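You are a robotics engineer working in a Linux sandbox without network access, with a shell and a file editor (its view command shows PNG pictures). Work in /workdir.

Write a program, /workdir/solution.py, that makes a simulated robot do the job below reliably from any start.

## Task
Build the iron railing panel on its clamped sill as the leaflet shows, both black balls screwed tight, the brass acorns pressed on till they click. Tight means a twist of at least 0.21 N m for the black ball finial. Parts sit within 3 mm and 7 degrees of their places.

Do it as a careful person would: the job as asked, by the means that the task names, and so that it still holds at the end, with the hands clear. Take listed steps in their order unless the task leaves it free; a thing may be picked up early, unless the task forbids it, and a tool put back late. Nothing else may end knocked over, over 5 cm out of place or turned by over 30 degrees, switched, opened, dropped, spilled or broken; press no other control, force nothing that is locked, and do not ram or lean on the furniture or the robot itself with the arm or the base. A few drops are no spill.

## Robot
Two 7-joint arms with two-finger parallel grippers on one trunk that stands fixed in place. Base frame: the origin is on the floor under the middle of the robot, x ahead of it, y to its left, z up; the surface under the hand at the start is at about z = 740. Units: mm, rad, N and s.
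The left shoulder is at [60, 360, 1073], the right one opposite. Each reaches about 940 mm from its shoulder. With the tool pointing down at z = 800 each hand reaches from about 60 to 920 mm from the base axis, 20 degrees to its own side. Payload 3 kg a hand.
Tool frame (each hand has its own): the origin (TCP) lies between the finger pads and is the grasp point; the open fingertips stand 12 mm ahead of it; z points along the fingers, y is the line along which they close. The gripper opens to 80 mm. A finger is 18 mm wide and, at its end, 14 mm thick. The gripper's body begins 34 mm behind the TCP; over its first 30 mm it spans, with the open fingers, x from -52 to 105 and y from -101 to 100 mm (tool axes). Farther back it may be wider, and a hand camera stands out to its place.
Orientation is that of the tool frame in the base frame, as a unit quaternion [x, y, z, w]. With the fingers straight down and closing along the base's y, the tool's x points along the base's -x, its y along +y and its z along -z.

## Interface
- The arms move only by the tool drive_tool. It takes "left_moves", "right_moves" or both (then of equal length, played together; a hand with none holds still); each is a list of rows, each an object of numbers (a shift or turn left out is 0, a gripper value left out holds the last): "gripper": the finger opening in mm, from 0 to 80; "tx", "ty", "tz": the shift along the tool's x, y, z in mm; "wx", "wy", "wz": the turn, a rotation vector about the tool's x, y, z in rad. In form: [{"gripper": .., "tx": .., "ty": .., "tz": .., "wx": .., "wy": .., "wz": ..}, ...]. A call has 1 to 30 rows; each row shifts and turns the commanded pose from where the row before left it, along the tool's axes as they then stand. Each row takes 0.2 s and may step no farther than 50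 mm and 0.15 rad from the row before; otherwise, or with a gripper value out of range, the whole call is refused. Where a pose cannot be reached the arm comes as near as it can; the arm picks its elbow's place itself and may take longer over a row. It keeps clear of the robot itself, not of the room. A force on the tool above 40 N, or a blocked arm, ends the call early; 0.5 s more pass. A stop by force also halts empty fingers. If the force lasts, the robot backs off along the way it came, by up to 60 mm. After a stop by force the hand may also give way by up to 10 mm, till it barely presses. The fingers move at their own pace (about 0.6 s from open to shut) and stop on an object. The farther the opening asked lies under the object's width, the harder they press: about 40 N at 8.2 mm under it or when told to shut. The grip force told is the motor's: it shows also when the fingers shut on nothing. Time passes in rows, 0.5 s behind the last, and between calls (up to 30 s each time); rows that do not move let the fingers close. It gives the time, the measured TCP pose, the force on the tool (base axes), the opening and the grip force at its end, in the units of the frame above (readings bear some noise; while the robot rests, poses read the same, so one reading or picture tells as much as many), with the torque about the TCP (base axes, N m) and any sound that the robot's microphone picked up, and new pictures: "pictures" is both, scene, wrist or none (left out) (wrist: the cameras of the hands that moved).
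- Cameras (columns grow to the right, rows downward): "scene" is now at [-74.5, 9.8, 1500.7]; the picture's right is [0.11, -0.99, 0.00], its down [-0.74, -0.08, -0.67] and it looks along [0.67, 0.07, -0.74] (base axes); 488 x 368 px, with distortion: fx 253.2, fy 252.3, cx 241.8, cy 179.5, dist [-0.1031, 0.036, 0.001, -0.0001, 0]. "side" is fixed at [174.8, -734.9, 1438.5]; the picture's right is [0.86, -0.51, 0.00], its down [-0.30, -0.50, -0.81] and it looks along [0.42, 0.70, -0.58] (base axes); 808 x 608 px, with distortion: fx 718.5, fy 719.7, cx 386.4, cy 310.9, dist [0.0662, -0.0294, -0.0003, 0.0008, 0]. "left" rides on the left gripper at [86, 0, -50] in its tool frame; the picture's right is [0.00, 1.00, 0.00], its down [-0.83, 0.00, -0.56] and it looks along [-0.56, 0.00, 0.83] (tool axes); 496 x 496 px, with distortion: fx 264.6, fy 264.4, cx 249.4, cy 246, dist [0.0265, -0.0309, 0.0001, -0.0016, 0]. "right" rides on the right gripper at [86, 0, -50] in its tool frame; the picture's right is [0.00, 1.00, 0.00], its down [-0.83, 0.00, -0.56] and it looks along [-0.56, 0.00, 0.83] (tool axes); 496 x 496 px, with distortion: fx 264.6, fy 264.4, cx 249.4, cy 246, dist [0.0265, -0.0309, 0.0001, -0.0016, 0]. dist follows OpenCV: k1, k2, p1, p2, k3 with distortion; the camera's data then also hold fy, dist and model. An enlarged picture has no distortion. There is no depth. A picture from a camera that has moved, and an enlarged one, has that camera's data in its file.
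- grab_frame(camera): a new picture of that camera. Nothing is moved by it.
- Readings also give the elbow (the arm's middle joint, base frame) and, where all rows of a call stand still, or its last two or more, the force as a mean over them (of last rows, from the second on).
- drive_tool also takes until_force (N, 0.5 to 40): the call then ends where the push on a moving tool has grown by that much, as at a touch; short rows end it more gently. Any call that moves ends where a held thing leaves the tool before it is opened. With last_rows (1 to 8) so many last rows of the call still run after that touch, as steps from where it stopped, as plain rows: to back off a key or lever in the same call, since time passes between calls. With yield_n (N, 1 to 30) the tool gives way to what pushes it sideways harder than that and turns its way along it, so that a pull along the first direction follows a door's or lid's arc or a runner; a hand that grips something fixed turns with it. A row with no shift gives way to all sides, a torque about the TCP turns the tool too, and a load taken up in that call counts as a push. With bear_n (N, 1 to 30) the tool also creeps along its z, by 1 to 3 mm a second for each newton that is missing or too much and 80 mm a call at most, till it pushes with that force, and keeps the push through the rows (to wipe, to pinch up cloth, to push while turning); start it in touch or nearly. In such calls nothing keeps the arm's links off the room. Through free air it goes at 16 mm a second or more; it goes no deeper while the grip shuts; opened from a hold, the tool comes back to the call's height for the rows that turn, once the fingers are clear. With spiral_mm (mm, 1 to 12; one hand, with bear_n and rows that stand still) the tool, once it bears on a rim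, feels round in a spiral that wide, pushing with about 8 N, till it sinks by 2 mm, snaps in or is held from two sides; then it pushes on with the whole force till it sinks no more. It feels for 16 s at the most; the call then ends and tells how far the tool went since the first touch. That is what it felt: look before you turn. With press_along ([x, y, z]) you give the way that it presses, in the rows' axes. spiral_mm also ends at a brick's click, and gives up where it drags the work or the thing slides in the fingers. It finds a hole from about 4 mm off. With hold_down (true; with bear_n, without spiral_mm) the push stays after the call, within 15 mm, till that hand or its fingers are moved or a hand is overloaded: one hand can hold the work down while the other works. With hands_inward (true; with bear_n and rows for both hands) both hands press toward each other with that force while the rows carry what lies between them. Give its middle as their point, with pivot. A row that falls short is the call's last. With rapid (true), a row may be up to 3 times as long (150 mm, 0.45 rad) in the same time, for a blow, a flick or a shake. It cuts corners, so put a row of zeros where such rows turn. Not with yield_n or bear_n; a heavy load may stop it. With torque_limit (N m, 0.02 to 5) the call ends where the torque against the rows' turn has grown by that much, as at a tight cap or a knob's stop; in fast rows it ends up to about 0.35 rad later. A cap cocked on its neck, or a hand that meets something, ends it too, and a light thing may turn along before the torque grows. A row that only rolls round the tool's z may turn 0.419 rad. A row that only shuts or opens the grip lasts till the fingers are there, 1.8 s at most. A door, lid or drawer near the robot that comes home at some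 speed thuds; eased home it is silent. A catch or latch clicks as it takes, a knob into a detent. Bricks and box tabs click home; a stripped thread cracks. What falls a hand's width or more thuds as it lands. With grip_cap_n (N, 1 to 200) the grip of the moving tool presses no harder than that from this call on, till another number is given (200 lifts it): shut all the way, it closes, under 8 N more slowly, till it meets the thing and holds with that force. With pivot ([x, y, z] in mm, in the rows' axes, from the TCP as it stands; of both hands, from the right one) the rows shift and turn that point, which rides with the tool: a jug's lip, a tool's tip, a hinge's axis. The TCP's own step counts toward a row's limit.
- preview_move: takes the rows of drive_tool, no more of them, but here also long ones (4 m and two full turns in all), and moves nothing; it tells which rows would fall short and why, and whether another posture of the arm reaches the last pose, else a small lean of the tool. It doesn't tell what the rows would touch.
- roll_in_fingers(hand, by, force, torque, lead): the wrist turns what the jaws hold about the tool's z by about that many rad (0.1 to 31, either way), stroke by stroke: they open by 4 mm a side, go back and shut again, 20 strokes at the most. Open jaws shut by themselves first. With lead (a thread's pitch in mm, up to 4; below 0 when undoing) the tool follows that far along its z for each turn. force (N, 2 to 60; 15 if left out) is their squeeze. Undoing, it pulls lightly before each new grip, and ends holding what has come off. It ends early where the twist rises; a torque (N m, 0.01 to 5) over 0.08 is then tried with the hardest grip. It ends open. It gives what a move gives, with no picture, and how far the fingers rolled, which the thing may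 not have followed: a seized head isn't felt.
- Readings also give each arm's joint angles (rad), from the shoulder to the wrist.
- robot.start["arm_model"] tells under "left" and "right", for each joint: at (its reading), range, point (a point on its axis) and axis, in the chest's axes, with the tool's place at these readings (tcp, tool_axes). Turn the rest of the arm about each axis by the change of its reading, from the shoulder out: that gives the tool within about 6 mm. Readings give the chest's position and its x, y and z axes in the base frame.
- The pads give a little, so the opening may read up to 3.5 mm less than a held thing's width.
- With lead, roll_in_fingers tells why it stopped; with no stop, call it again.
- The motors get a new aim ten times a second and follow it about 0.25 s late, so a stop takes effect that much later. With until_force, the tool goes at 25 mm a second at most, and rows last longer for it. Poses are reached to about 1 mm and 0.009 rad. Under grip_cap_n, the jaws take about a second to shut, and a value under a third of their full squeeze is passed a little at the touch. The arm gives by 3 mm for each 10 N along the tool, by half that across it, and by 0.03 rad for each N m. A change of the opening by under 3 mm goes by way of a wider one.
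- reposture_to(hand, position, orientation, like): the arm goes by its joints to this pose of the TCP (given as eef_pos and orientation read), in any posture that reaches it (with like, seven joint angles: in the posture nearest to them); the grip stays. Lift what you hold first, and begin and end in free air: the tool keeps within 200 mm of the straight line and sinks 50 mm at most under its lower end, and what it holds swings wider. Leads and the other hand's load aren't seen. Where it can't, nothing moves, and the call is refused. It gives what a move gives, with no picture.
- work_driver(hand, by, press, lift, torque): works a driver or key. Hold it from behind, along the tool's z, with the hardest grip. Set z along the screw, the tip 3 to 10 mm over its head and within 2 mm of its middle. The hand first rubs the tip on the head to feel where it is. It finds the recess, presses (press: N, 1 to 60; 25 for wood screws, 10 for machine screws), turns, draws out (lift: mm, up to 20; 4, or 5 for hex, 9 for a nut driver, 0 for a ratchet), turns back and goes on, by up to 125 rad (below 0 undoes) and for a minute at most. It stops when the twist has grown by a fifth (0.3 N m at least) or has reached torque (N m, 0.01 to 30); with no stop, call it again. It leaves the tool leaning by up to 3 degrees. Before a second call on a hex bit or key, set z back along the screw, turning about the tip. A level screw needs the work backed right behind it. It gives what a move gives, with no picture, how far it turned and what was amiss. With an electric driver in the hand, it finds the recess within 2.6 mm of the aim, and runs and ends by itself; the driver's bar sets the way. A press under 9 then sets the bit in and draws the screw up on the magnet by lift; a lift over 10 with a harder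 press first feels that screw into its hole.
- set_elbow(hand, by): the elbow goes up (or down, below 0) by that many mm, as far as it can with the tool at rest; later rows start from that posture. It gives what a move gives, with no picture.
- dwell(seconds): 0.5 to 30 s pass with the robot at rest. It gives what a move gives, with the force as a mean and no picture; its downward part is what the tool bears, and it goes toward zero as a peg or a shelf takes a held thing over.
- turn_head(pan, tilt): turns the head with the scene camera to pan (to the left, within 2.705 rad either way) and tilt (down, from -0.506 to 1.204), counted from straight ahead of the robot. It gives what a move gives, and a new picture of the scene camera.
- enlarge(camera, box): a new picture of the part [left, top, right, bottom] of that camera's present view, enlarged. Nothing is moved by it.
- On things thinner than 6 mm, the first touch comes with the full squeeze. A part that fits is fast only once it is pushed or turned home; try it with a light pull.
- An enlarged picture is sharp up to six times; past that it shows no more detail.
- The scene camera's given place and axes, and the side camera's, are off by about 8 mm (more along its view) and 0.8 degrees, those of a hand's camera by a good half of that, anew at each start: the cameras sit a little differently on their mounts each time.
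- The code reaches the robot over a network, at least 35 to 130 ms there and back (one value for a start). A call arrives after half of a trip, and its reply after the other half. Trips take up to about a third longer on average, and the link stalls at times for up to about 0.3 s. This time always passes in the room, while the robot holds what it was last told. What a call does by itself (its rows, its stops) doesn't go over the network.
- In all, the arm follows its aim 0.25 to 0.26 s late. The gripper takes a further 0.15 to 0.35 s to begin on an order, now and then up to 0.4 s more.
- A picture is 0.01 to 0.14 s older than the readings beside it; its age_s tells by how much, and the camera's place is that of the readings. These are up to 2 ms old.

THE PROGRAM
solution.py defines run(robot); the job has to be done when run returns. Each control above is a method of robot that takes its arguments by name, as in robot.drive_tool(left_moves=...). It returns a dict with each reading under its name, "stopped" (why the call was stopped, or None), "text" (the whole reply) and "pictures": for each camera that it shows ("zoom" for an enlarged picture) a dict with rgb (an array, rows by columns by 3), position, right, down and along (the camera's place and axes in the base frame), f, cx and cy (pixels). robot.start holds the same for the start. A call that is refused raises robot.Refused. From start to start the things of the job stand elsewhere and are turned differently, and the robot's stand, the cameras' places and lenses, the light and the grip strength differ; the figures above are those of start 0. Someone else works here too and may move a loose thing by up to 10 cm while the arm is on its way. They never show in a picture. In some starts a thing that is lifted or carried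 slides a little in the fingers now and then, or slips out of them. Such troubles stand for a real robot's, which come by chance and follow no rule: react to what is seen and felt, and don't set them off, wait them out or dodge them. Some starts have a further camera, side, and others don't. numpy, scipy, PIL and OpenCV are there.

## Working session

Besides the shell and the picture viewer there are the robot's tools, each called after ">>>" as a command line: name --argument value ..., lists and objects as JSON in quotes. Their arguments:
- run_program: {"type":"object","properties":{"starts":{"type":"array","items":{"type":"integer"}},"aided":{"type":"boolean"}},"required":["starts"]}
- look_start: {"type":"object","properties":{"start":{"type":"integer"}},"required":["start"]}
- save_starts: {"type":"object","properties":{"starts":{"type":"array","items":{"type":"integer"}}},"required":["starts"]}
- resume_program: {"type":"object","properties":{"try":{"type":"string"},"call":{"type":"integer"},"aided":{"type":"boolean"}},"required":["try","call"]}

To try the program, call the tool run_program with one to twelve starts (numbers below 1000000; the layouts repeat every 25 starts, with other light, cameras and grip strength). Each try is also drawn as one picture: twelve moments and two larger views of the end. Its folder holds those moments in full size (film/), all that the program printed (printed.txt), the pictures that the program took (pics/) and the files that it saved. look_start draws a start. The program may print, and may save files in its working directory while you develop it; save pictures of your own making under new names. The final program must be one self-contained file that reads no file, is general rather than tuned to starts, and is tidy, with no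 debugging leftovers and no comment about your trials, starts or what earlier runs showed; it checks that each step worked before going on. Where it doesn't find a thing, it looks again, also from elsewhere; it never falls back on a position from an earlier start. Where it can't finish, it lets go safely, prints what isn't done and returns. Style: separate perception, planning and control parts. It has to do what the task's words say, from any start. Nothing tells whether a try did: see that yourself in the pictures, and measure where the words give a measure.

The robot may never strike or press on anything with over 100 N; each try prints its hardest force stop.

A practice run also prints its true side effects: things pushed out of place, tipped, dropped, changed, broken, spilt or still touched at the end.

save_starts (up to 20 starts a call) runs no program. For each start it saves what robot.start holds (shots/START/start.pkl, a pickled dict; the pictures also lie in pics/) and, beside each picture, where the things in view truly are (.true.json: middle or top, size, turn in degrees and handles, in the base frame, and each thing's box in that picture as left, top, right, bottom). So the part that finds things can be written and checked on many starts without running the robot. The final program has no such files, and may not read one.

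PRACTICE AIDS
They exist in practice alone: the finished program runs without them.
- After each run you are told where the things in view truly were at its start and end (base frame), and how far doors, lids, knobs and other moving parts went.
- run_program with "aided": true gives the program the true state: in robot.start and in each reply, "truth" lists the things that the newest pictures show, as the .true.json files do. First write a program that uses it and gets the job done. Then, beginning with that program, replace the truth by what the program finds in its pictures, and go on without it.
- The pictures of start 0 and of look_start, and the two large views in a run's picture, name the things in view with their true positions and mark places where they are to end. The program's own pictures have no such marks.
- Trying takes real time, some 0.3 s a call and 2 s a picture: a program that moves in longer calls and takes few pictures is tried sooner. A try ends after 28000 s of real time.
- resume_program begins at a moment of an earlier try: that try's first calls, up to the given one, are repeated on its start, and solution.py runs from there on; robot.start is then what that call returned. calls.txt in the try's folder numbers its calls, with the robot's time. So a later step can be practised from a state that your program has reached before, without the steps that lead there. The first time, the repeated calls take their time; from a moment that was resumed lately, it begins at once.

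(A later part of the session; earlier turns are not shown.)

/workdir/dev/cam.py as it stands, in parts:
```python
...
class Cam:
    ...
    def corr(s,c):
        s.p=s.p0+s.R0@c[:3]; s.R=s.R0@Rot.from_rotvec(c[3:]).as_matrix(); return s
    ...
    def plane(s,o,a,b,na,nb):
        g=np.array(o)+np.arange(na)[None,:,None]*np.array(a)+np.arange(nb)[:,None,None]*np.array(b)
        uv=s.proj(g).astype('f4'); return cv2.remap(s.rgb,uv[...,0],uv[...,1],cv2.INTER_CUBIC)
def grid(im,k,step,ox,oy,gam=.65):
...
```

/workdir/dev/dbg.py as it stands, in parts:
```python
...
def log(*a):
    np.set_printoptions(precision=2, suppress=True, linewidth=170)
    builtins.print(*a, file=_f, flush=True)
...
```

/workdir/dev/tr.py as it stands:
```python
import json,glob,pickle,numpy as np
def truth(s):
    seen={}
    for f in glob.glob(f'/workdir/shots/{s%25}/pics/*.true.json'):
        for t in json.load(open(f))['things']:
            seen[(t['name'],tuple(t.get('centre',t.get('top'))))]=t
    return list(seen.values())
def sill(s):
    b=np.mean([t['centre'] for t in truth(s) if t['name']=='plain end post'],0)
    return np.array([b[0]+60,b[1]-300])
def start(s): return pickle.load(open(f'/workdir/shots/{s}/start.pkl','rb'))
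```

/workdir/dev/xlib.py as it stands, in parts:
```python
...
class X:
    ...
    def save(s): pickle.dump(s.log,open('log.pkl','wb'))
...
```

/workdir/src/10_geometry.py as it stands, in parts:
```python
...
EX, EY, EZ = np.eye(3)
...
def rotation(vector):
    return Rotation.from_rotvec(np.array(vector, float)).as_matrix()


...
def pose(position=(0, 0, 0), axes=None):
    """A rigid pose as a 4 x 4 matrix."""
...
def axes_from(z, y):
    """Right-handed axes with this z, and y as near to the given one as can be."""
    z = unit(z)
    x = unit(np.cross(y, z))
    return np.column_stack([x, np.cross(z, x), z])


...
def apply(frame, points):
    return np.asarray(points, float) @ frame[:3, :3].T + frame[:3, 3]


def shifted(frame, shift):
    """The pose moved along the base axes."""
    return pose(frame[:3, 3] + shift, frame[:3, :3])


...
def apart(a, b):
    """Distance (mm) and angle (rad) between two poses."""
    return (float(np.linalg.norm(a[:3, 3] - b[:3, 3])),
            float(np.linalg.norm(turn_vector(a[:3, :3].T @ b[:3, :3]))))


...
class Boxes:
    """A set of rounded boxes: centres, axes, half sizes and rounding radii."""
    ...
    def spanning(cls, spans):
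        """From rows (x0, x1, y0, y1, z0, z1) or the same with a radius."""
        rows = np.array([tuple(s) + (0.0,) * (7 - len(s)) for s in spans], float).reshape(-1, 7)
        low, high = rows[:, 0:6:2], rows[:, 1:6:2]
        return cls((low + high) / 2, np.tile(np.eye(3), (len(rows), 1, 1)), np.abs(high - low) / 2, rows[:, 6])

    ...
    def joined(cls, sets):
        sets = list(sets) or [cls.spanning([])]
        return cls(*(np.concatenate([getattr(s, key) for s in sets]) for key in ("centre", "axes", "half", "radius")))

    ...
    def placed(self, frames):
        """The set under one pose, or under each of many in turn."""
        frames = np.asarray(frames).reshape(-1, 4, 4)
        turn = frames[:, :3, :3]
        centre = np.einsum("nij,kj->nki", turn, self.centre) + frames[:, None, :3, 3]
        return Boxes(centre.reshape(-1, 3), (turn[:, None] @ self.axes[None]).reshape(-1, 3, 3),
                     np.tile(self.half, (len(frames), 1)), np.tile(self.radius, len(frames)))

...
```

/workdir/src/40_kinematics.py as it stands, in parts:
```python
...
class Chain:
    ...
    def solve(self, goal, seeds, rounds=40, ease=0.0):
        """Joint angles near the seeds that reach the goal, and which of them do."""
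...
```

View /workdir/pics/m.png

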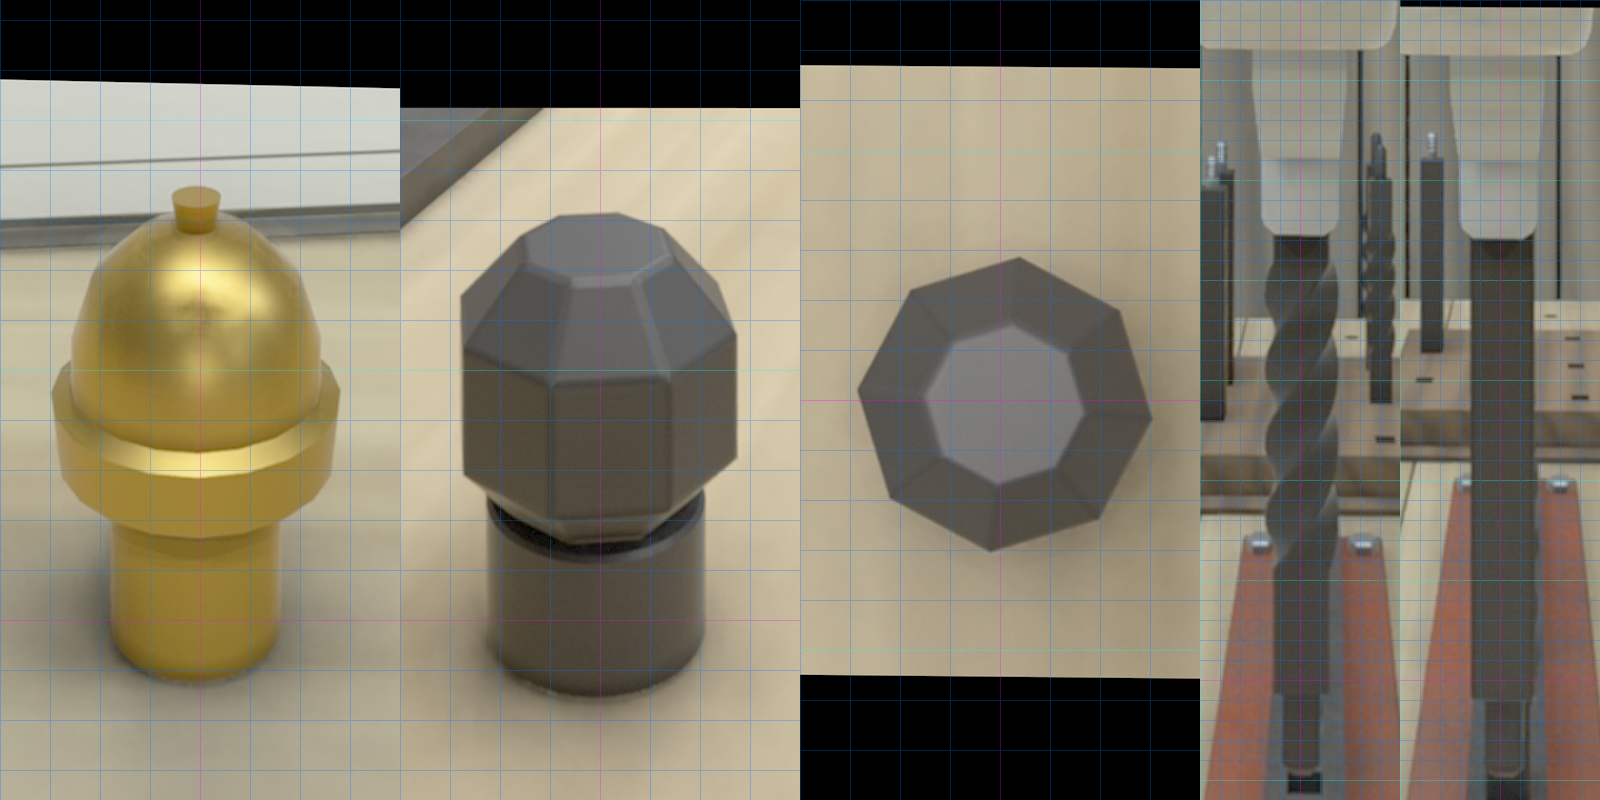

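```bash
cd /workdir/dev; python3 - <<'E'
from ba import *
from PIL import Image
from tr import *
L=pickle.load(open('../runs/004_start4/log.pkl','rb'))
cal=np.array([1.852,-1.778,3.688,.002,.005,-.002]);b=np.array([1.35,.5,1.0])
S=np.array([565,-80,0])
def top(c,O,z,k,w,h,step=10): 
    return grid(c.plane(np.array([S[0]+O[0]+k*h/2,S[1]+O[1]+k*w/2,z]),[0,-k,0],[-k,0,0],w,h),k,step,w/2,h/2)
def cam(l):
    c=Cam(l['pic']).corr(cal);c.p=c.p-b;return c
st=start(4)
cr=cam(dict(pic=st['pictures']['right']));cl=Cam(st['pictures']['left'])
a=np.hstack([top(cl,(0,335),768,.5,500,500),top(cl,(0,335),744,.5,500,500),top(cr,(0,-335),768,.5,500,500)])
c=cam(L[8]);b2=np.hstack([top(c,(-150,50),752,.5,900,250),top(cam(L[9]),(-150,-50),748,.2,600,250,5)])
Image.fromarray(np.vstack([a,b2])).save('../pics/m.png')
E
```

```text
(no output)
```

View /workdir/pics/m.png

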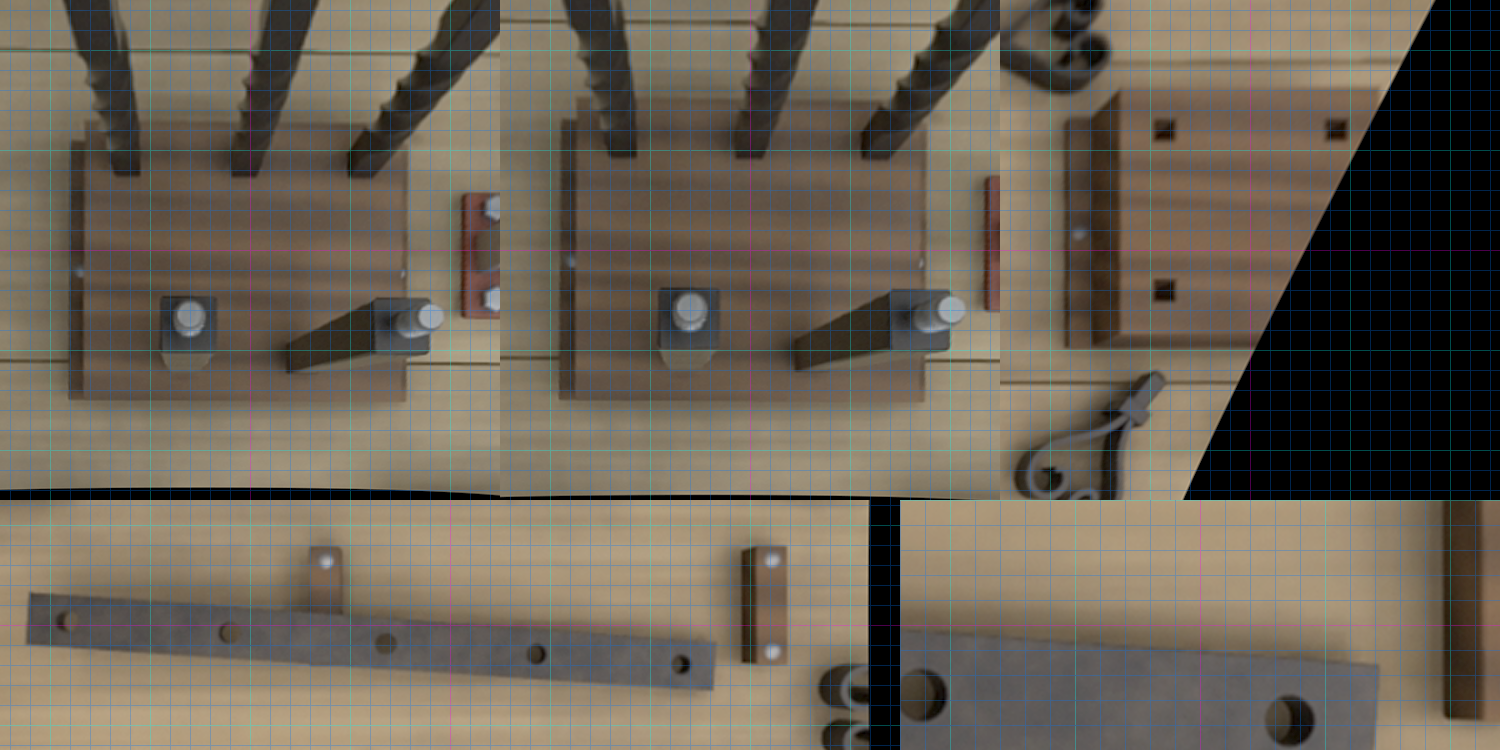

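```bash
cd /workdir/src && cat > 20_drawings.py <<'E'
# ======================================================================
# The kit's drawings
# ======================================================================

SILL_HEIGHT = 28.0
HOLE_PITCH = 37.5
TENON = 21.5
SHOULDER = 134.0
RAIL_THICKNESS = 8.0
THREAD_PITCH = 1.25


@dataclass
class Shape:
    """A rigid thing, as convex pieces for the pictures and as boxes for the planner.

    `rests` are the ways it can lie, as poses over the spot of the table under its middle,
    and it looks the same after a turn by `period` about its own z."""
    name: str
    colour: str
    pieces: list
    boxes: Boxes
    middle: np.ndarray
    period: float
    rough: list = field(default_factory=list)
    rests: list = field(default_factory=list)

    def __post_init__(self):
        self.middle = np.array(self.middle, float)
        self.points = np.vstack(self.pieces + self.rough)
        self.reach = float(np.linalg.norm(self.points - self.middle, axis=1).max())

    def lying(self, turn, raised=0.0):
        """Its pose when turned that way, with the lowest point on the table or raised over it."""
        axes = rotation(turn) if np.ndim(turn) == 1 else turn
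        middle = axes @ self.middle
        return pose([-middle[0], -middle[1], raised - (self.points @ axes.T)[:, 2].min()], axes)


def loft(*rings):
    """A convex piece through rings of (outline, height)."""
    return np.vstack([np.c_[outline, np.full(len(outline), z)] for outline, z in rings])


def oblong(x, y=None):
    return np.array([(-1, -1), (1, -1), (1, 1), (-1, 1)]) * (x / 2, (x if y is None else y) / 2)


def polygon(radius, corners=16):
    angles = (np.arange(corners) + 0.5) * 2 * np.pi / corners
    return radius * np.c_[np.cos(angles), np.sin(angles)]


def slab(x, y, low, high, at=(0, 0)):
    return loft((oblong(x, y) + at, low), (oblong(x, y) + at, high))


def tenon():
    return loft((oblong(5.5), -TENON), (oblong(9.8), 2.5 - TENON), (oblong(9.8), 0))


def draw_scroll():
    strap = np.array([(1.7, 8.5), (2.9, 15), (5.0, 20), (8.1, 25), (12, 30), (16, 35), (19.6, 40), (22.4, 45),
                      (24.1, 50), (24.5, 54.5), (23.9, 59), (21.5, 64), (17.8, 67.5), (12.8, 68.9), (8.3, 67.6),
                      (5.1, 64), (4.1, 59), (5.1, 54.5), (7.5, 51.7), (10.5, 50.9), (13.1, 52.5)])
    way = np.gradient(strap, axis=0)
    across = way[:, ::-1] * (1, -1) / np.linalg.norm(way, axis=1, keepdims=True) * 1.6
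    pieces = [tenon(), slab(16, 16, 0, 9)]
    for side, k in itertools.product((-1, 1), range(len(strap) - 1)):
        quad = np.vstack([strap[k:k + 2] + across[k:k + 2], strap[k:k + 2] - across[k:k + 2]]) * (side, 1)
        pieces.append(np.vstack([np.c_[np.full(4, x), quad] for x in (-6, 6)]))
    boxes = Boxes.spanning([(-5, 5, -5, 5, -TENON, 0), (-8, 8, -8, 8, 0, 9), (-6, 6, -9, 9, 9, 24),
                            (-6, 6, -18, 18, 24, 36), (-6, 6, -26, 26, 36, 70.5)])
    shape = Shape("scroll", "iron", pieces, boxes, (0, 0, 24.5), np.pi)
    flat = rotation(EY * np.pi / 2)
    shape.rests = [shape.lying(flat)] + [shape.lying(rotation(EY * pitch) @ flat) for pitch in (-0.42, 0.42)]
    shape.rests += [shape.lying(rotation(EX * roll) @ flat) for roll in (-0.4, 0.4)]
    return shape


def draw_bar():
    pin = loft((polygon(3.9, 10), SHOULDER), (polygon(3.9, 10), SHOULDER + 18), (polygon(1.6, 10), SHOULDER + 22))
    pieces = [tenon(), slab(13.8, 13.8, 0, 28), slab(13.8, 13.8, 114, SHOULDER), pin]
    twist = loft((polygon(8.2, 10), 28), (polygon(8.2, 10), 114))
    boxes = Boxes.spanning([(-5, 5, -5, 5, -TENON, 0), (-8, 8, -8, 8, 0, SHOULDER),
                            (-4, 4, -4, 4, SHOULDER, SHOULDER + 22)])
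    shape = Shape("bar", "iron", pieces, boxes, (0, 0, 67), np.pi / 2, rough=[twist])
    shape.rests = [shape.lying(EY * np.pi / 2)]
    return shape


def draw_post():
    stud = loft((polygon(3.9, 10), SHOULDER), (polygon(3.9, 10), SHOULDER + 20))
    boxes = Boxes.spanning([(-5, 5, -5, 5, -TENON, 0), (-8, 8, -8, 8, 0, SHOULDER),
                            (-4, 4, -4, 4, SHOULDER, SHOULDER + 20)])
    shape = Shape("post", "iron", [tenon(), slab(15.9, 15.9, 0, SHOULDER)], boxes, (0, 0, 66), np.pi / 2,
                  rough=[stud])
    shape.rests = [shape.lying(EY * np.pi / 2)]
    return shape


def draw_rail():
    half = RAIL_THICKNESS / 2
    hole = polygon(5.1, 12)
    cell = hole / np.abs(hole).max(axis=1, keepdims=True) * 12.5
    pieces = [slab(25, 5.5, -half, half, (0, side * 165.25)) for side in (-1, 1)]
    pieces += [slab(25, 50, -half, half, (0, 75 * k + 37.5)) for k in range(-2, 2)]
    for k, n in itertools.product(range(-2, 3), range(12)):
        wedge = np.vstack([hole[[n - 1, n]], cell[[n - 1, n]]]) + (0, 75 * k)
        pieces.append(loft((wedge, -half), (wedge, half)))
    shape = Shape("rail", "iron", pieces, Boxes.spanning([(-12.5, 12.5, -168, 168, -half, half)]), (0, 0, 0), np.pi)
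    shape.rests = [shape.lying(np.zeros(3), 6.0)]
    return shape


def draw_ball():
    head = loft((polygon(9.5, 8), 12.3), (polygon(14.7, 8), 17.5), (polygon(14.7, 8), 30), (polygon(8, 8), 37.7))
    stem = loft((polygon(11), 0), (polygon(11), 12))
    boxes = Boxes.spanning([(-4, 4, -4, 4, 6, 12, 6), (-6, 6, -6, 6, 20, 30, 8)])
    shape = Shape("ball", "iron", [stem, head], boxes, (0, 0, 19), np.pi / 4)
    shape.rests = [shape.lying(np.zeros(3))]
    return shape


def draw_acorn():
    rings = ((8.5, 0), (8.5, 17)), ((13.3, 16.3), (14.4, 22.6), (12.6, 24)), ((2.2, 38), (2.4, 42.5))
    dome = (12.6, 24), (12.2, 28), (10.4, 32.7), (7.2, 36.8), (3, 39.3)
    pieces = [loft(*((polygon(r), z) for r, z in ring)) for ring in (*rings, dome)]
    boxes = Boxes.spanning([(-3, 3, -3, 3, 5.5, 12, 5.5), (-5, 5, -5, 5, 22, 33, 9.5)])
    shape = Shape("acorn", "brass", pieces, boxes, (0, 0, 21.3), 0.0)
    shape.rests = [shape.lying(np.zeros(3))]
    return shape


def draw_fixture(name, colour, period, *slabs):
    """A fixed thing of slabs (x size, y size, bottom, top[, centre]) over its foot on the table."""
    pieces = [slab(*s) for s in slabs]
    boxes = Boxes.spanning([np.column_stack([p.min(axis=0), p.max(axis=0)]).ravel() for p in pieces])
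    shape = Shape(name, colour, pieces, boxes, (0, 0, max(s[3] for s in slabs) / 2), period)
    shape.rests = [np.eye(4)]
    return shape


def draw_leaflet():
    slope = np.arctan2(134, 265)
    lean = pose((-96.5, 0, 0), rotation(EY * slope))
    sheet = apply(lean, slab(2, 420, 0, 297))
    boxes = Boxes.joined([Boxes.spanning([(-2, 60, -211, 211, 0, 297)]).placed(lean),
                          Boxes.spanning([(-96, 97, -211, 211, 0, 20), (0, 97, -211, 211, 0, 200)])])
    shape = Shape("leaflet", "paper", [sheet], boxes, (-30, 0, 132), 2 * np.pi)
    shape.rests = [np.eye(4)]
    return shape


SCROLL, BAR, POST, RAIL, BALL, ACORN = draw_scroll(), draw_bar(), draw_post(), draw_rail(), draw_ball(), draw_acorn()
LEAFLET = draw_leaflet()
RACK = draw_fixture("rack", "walnut", np.pi, (140, 160, 0, 28), (140, 184, 0, 4))
BLOCK = draw_fixture("block", "walnut", np.pi, (122, 130, 0, 28), (122, 154, 0, 4))
BATTEN = draw_fixture("batten", "walnut", np.pi, (58, 16, 0, 12))
SILL = draw_fixture("sill", "iron", np.pi, (26, 340, 0, SILL_HEIGHT), (70, 418, 0, 6),
                    *((24, 38, 0, 35, (0, y)) for y in (-182, 182)),
                    *((14, 14, 0, 41, (0, y)) for y in (-186, 186)),
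                    *((62, 14, 0, 12, (0, y)) for y in (-198, 198)))


@dataclass(eq=False)
class Thing:
    """A thing on the bench: `state` is fixed, loose, held, fitted or missing."""
    shape: Shape
    frame: np.ndarray
    state: str = "loose"

    @property
    def middle(self):
        return apply(self.frame, self.shape.middle)

    def boxes(self):
        return self.shape.boxes.placed(self.frame)
E
cat > 30_views.py <<'E'
# ======================================================================
# Perception: pictures and outlines
# ======================================================================

CAMERA_TILT = np.arctan2(0.5623, 0.8269)
CAMERA_MOUNT = pose((86, 0, -50), axes_from((-np.sin(CAMERA_TILT), 0, np.cos(CAMERA_TILT)),
                                            (-np.cos(CAMERA_TILT), 0, -np.sin(CAMERA_TILT))))


def colour_tone(image, colour):
    """Below 0 where a picture, scaled so that the table is white, shows this colour."""
    r, g, b = np.moveaxis(image, -1, 0)
    if colour == "iron":
        return (r - 0.55 * np.minimum(b, 0.9) - 0.2) / 0.1
    if colour == "brass":
        return (b - 0.62 * g + 0.04) / 0.12
    if colour == "walnut":
        return np.maximum(g - 0.68, 2 * (b - 0.97 * r)) / 0.12
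    return np.maximum(1.17 * r - b, 0.6 - r) / 0.12


class View:
    """A picture with its camera. `image` is scaled so that the bare table is (1, 1, 1)."""

    def __init__(self, image, frame, lens, distortion=(0, 0, 0, 0, 0), valid=None):
        self.image, self.frame = image, frame
        self.lens = np.array(lens, float)
        self.distortion = np.array(distortion, float)
        self.height, self.width = image.shape[:2]
        self.valid = np.ones((self.height, self.width), bool) if valid is None else valid
        self._tones = {}

    @property
    def eye(self):
        return self.frame[:3, 3]

    def tone(self, colour):
        if colour not in self._tones:
            self._tones[colour] = colour_tone(self.image, colour).astype(np.float32)
        return self._tones[colour]

    def depth(self, points):
        return (np.asarray(points) - self.eye) @ self.frame[:3, 2]

    def scale(self, point):
        """Pixels per mm at that point."""
        return self.lens[0] / max(self.depth(point), 1.0)

    def project(self, points):
        local = (np.asarray(points, float) - self.eye) @ self.frame[:3, :3]
        flat = local[..., :2] / np.maximum(local[..., 2:], 1.0)
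        if self.distortion.any():
            k1, k2, p1, p2, _ = self.distortion
            x, y = flat[..., 0], flat[..., 1]
            square = np.minimum(x * x + y * y, 2.0)
            gain = 1 + k1 * square + k2 * square ** 2
            flat = np.stack([x * gain + 2 * p1 * x * y + p2 * (square + 2 * x * x),
                             y * gain + p1 * (square + 2 * y * y) + 2 * p2 * x * y], axis=-1)
        return flat * self.lens[:2] + self.lens[2:]

    def shows(self, points, border=0):
        pixels = self.project(points)
        inside = (pixels >= border) & (pixels <= (self.width - 1 - border, self.height - 1 - border))
        return inside.all(axis=-1) & (self.depth(points) > 10)

    def rays(self, pixels):
        fx, fy, cx, cy = self.lens
        flat = cv2.undistortPoints(np.array(pixels, float).reshape(-1, 1, 2),
                                   np.array([[fx, 0, cx], [0, fy, cy], [0, 0, 1]]), self.distortion).reshape(-1, 2)
        rays = np.c_[flat, np.ones(len(flat))] @ self.frame[:3, :3].T
        return rays / np.linalg.norm(rays, axis=1, keepdims=True)

    def flattened(self, centre, half, pixel):
        """The level plane through `centre` as a camera at the same place would see it looking
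        straight down: columns run along x, rows against y, `pixel` mm apart."""
        columns, rows = (int(round(h / pixel)) for h in np.broadcast_to(half, 2))
        x, y = np.meshgrid(np.arange(-columns, columns + 1) * pixel, np.arange(rows, -rows - 1, -1) * pixel)
        points = np.stack([x, y, np.zeros_like(x)], axis=-1) + centre
        pixels = self.project(points).astype(np.float32)
        spread = 0.4 * pixel * self.scale(centre)
        image = cv2.GaussianBlur(self.image, (0, 0), spread) if 0.6 < spread < 6 else self.image
        image = cv2.remap(image, pixels[..., 0], pixels[..., 1], cv2.INTER_LINEAR)
        focal = (self.eye[2] - centre[2]) / pixel
        offset = (self.eye - centre) / pixel
        return View(image, pose(self.eye, np.diag([1.0, -1.0, -1.0])),
                    (focal, focal, columns + offset[0], rows - offset[1]), valid=self.shows(points, 1))

    def paint(self, canvas, pieces, frame, value=255, zoom=1):
        """Fills the outlines of convex pieces; returns each one's corners in order round it."""
        points = apply(frame, np.vstack(pieces))
        ahead = self.depth(points) > 5
        pixels = np.clip((self.project(points) + 0.5) * zoom - 0.5, -30000, 30000).astype(np.float32)
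        rings, first = [], 0
        for piece in pieces:
            mine = slice(first, first + len(piece))
            first += len(piece)
            order = cv2.convexHull(pixels[mine], returnPoints=False)[:, 0] if ahead[mine].all() else []
            if len(order):
                cv2.fillConvexPoly(canvas, np.round(pixels[mine][order] * 16).astype(np.int32), value, cv2.LINE_8, 4)
            rings.append(piece[order])
        return rings

    def silhouette(self, shape, frame):
        """The share of each pixel that the shape covers."""
        canvas = np.zeros((self.height * 3, self.width * 3), np.uint8)
        self.paint(canvas, shape.pieces + shape.rough, frame, zoom=3)
        return cv2.resize(canvas, (self.width, self.height), interpolation=cv2.INTER_AREA).astype(np.float32) / 255

    def distances(self, boxes, stride=4):
        """For each pixel the distance to the nearest box, from rays `stride` pixels apart."""
        columns, rows = -(-self.width // stride), -(-self.height // stride)
        grid = np.stack(np.meshgrid(np.arange(columns), np.arange(rows)), axis=-1) * stride + (stride - 1) / 2
        nearest = ray_hits(self.eye, self.rays(grid), boxes).reshape(rows, columns).astype(np.float32)
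        nearest = cv2.erode(nearest, cv2.getStructuringElement(cv2.MORPH_CROSS, (3, 3)))
        return np.repeat(np.repeat(nearest, stride, axis=0), stride, axis=1)[:self.height, :self.width]


def ray_hits(eye, rays, boxes):
    """How far each ray goes before it enters a box."""
    nearest = np.full(len(rays), 1e6)
    for centre, axes, half, radius in zip(boxes.centre, boxes.axes, boxes.half, boxes.radius):
        start, size = (eye - centre) @ axes, half + radius
        if (np.abs(start) < size).all():
            continue
        way = rays @ axes
        way[np.abs(way) < 1e-9] = 1e-9
        one, two = (-size - start) / way, (size - start) / way
        enter, leave = np.minimum(one, two).max(axis=1), np.maximum(one, two).min(axis=1)
        nearest = np.where((enter < leave) & (enter > 0), np.minimum(nearest, enter), nearest)
    return nearest


@dataclass
class Sight:
    """A view, and the pixels in it that can tell something about the thing looked for."""
    view: View
    open: np.ndarray

    def evidence(self, colour):
        return np.clip(-self.view.tone(colour), -1, 1) * self.open


def sample(image, pixels):
    pixels = np.asarray(pixels, np.float32)
    rows = pixels.reshape(len(pixels), -1, 2)
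    values = cv2.remap(image, rows[..., 0], rows[..., 1], cv2.INTER_LINEAR, borderMode=cv2.BORDER_CONSTANT)
    return values.reshape(pixels.shape[:-1])


def outline(view, shape, frame):
    """Points of the shape that lie on its outline in the view, and the outward normals there."""
    canvas = np.zeros((view.height * 2, view.width * 2), np.uint8)
    rings = view.paint(canvas, shape.pieces + shape.rough, frame, zoom=2)[:len(shape.pieces)]
    rings = [ring for ring in rings if len(ring) > 2]
    if not rings:
        return np.zeros((0, 3)), np.zeros((0, 2))
    first, last = np.vstack(rings), np.vstack([np.roll(ring, -1, axis=0) for ring in rings])
    way = view.project(apply(frame, last)) - view.project(apply(frame, first))
    length = np.linalg.norm(way, axis=1)
    spacing = max(2.5, view.scale(apply(frame, shape.middle)) * shape.reach / 45)
    count = np.minimum(np.round(length / spacing + 0.15), 200).astype(int)
    edge = np.repeat(np.arange(len(first)), count)
    if not len(edge):
        return np.zeros((0, 3)), np.zeros((0, 2))
    share = (np.arange(len(edge)) - np.repeat(np.cumsum(count) - count, count) + 0.5) / count[edge]
    points = first[edge] + share[:, None] * (last - first)[edge]
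    normals = (way[:, ::-1] * (1, -1) / np.maximum(length, 1e-9)[:, None])[edge]
    pixels = view.project(apply(frame, points))
    clear = np.ones(len(points), bool)
    for out in (1.3, 2.6):
        clear &= sample(canvas, (pixels + out * normals) * 2 + 0.5) < 100
    return points[clear], normals[clear]


def find_edges(sight, colour, pixels, normals, reach):
    """For outline points: how far outward the colour's border lies, and which of them can be seen."""
    steps = np.arange(-reach - 3, reach + 4)
    line = pixels[:, None] + steps[None, :, None] * normals[:, None]
    aside = normals[:, None, ::-1] * (1, -1)
    tone = np.clip(sight.view.tone(colour), -1.6, 4.0)
    profile = sum(sample(tone, line + k * aside) for k in (-1, 0, 1)) / 3
    open_line = sample(sight.open.astype(np.uint8) * 255, line) > 250
    seen = open_line[:, reach + 1:reach + 6].all(axis=1)
    rise = (profile[:, 4:] - profile[:, :-4] + 1.5 * (profile[:, 3:-1] - profile[:, 1:-3])) / 2.5
    inner = rise[:, 1:-1]
    usable = open_line[:, 5:-1] & open_line[:, 3:-3] & (inner >= rise[:, 2:]) & (inner >= rise[:, :-2])
    usable &= np.minimum(profile[:, :-6], profile[:, 1:-5]) < 0.4
    weight = np.where(usable, np.sqrt(np.maximum(inner, 0)), 0) * np.exp(-0.5 * (steps[3:-3] / (reach + 1)) ** 2)
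    best = weight.argmax(axis=1)
    index = np.arange(len(pixels))
    a, b, c = rise[index, best], rise[index, best + 1], rise[index, best + 2]
    offset = best - reach + np.clip(0.5 * (a - c) / np.minimum(a - 2 * b + c, -1e-6), -0.5, 0.5)
    return np.where(seen & (b > 0.3) & (weight[index, best] > 0), offset, np.nan), seen


@dataclass
class Fit:
    """A pose, the share of the outline that could be seen, and the share of that which agrees."""
    frame: np.ndarray
    seen: float
    match: float

    def good(self, match=0.6, seen=0.25):
        return self.match >= match and self.seen >= seen


def fit_outline(shape, frame, sights, freedom, reaches=(5, 5, 3, 3, 2, 1.2, 1.2)):
    """Moves the shape till its outlines lie on the colour's borders in all sights.

    `freedom` is a 6 x n matrix of the steps (shift and turn of the shape's middle, base axes)
    by which the true pose may well differ from the given one."""
    centre = apply(frame, shape.middle)

    def posed(amounts):
        step = freedom @ amounts
        turn = rotation(step[3:])
        return pose(centre + step[:3] - turn @ centre, turn) @ frame

    amounts = np.zeros(freedom.shape[1])
    for reach in reaches:
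        here, found = posed(amounts), []
        for sight in sights:
            points, normals = outline(sight.view, shape, here)
            if not len(points):
                continue
            scale = sight.view.scale(centre)
            pixels = sight.view.project(apply(here, points))
            offset, _ = find_edges(sight, shape.colour, pixels, normals, int(max(2, reach * scale)))
            ok = np.isfinite(offset)
            found.append((sight.view, points[ok], normals[ok], (pixels * normals).sum(axis=1)[ok] + offset[ok],
                          max(0.6, 0.3 * reach * scale)))

        def misses(values):
            moved = posed(values)
            return np.concatenate([np.zeros(0)] + [((view.project(apply(moved, points)) * normals).sum(axis=1) - aims)
                                                   / spread for view, points, normals, aims, spread in found])

        for _ in range(3):
            miss = misses(amounts)
            slope = np.column_stack([(misses(amounts + 1e-3 * e) - miss) / 1e-3 for e in np.eye(len(amounts))])
            weight = 0.3 / (1 + miss ** 2) ** 1.5
            amounts = amounts - np.linalg.solve(slope.T @ (weight[:, None] * slope) + np.eye(len(amounts)),
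                                                slope.T @ (weight * miss) + amounts)
    return judge(shape, posed(amounts), sights)


def judge(shape, frame, sights):
    total = seen_count = agree = 0
    for sight in sights:
        points, normals = outline(sight.view, shape, frame)
        if not len(points):
            continue
        slack = max(1.0, sight.view.scale(apply(frame, shape.middle)) * (0.5 + shape.reach / 300))
        offset, seen = find_edges(sight, shape.colour, sight.view.project(apply(frame, points)), normals,
                                  int(slack) + 1)
        total += len(points)
        seen_count += seen.sum()
        agree += (np.abs(offset) < slack).sum()
    return Fit(frame, seen_count / max(total, 1), agree / max(seen_count, 1))


def freedom_of(shift, turn, axes=None):
    """Steps of so many mm along, and rad about, three axes."""
    axes = np.eye(3) if axes is None else axes
    steps = np.zeros((6, 6))
    steps[:3, :3] = axes * np.broadcast_to(shift, 3)
    steps[3:, 3:] = axes * np.broadcast_to(turn, 3)
    return steps


def match_templates(shape, poses, flats, pixel, count):
    """The best (score, pose), apart from each other, of these poses shifted along flattened sights."""
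    best = which = None
    evidence = [flat.evidence(shape.colour).astype(np.float32) for flat in flats]
    opens = [flat.open.astype(np.float32) for flat in flats]
    anchor = apply(poses[0], shape.middle)
    for index, frame in enumerate(poses):
        total, seen, area = 0, 0, 0
        for flat, signs, open_mask in zip(flats, evidence, opens):
            template, corner = template_of(flat.view, shape, frame, max(1.5, 2.0 / pixel))
            spot = flat.view.project(np.r_[anchor[:2], flat.view.eye[2] - flat.view.lens[0] * pixel])
            origin = tuple(int(v) for v in np.round(spot - corner))
            total = total + cv2.filter2D(signs, -1, template, anchor=origin, borderType=cv2.BORDER_CONSTANT)
            seen = seen + cv2.filter2D(open_mask, -1, np.abs(template), anchor=origin, borderType=cv2.BORDER_CONSTANT)
            area = max(area, np.abs(template).sum())
        score = total / (np.maximum(seen, 0.6 * area) + 0.1 * area)
        which = np.zeros(score.shape, int) if best is None else np.where(score > best, index, which)
        best = score if best is None else np.maximum(best, score)
    out = []
    for _ in range(count):
        row, column = np.unravel_index(best.argmax(), best.shape)
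        shift = (np.array([column, row]) - np.round(spot)) * (pixel, -pixel)
        out.append((float(best[row, column]), shifted(poses[which[row, column]], np.r_[shift, 0])))
        cv2.circle(best, (int(column), int(row)), int(max(3, min(shape.reach / 3, 14) / pixel)), -1.0, -1)
    return out


def template_of(view, shape, frame, rim):
    """The shape's silhouette with a negative rim round it, and the pixel of its top left corner."""
    points = apply(frame, shape.points)
    foot = np.r_[apply(frame, shape.middle)[:2], points[:, 2].min()]
    pixels = view.project(np.vstack([points, foot, foot + EZ * 30, foot - EZ * 30]))
    corner = np.floor(pixels.min(axis=0) - 2 * rim - 2)
    width, height = (np.ceil(pixels.max(axis=0) + 2 * rim + 2) - corner).astype(int)
    small = View(np.zeros((height, width), np.uint8), view.frame, view.lens - np.r_[0, 0, corner])
    inside = small.silhouette(shape, frame)
    away = cv2.distanceTransform((inside < 0.4).astype(np.uint8), cv2.DIST_L2, 3)
    around = ((away > 1.2) & (away <= 1.2 + rim)).astype(np.float32)
    return inside / inside.sum() - around / around.sum(), corner
E
```

```text
(no output)
```

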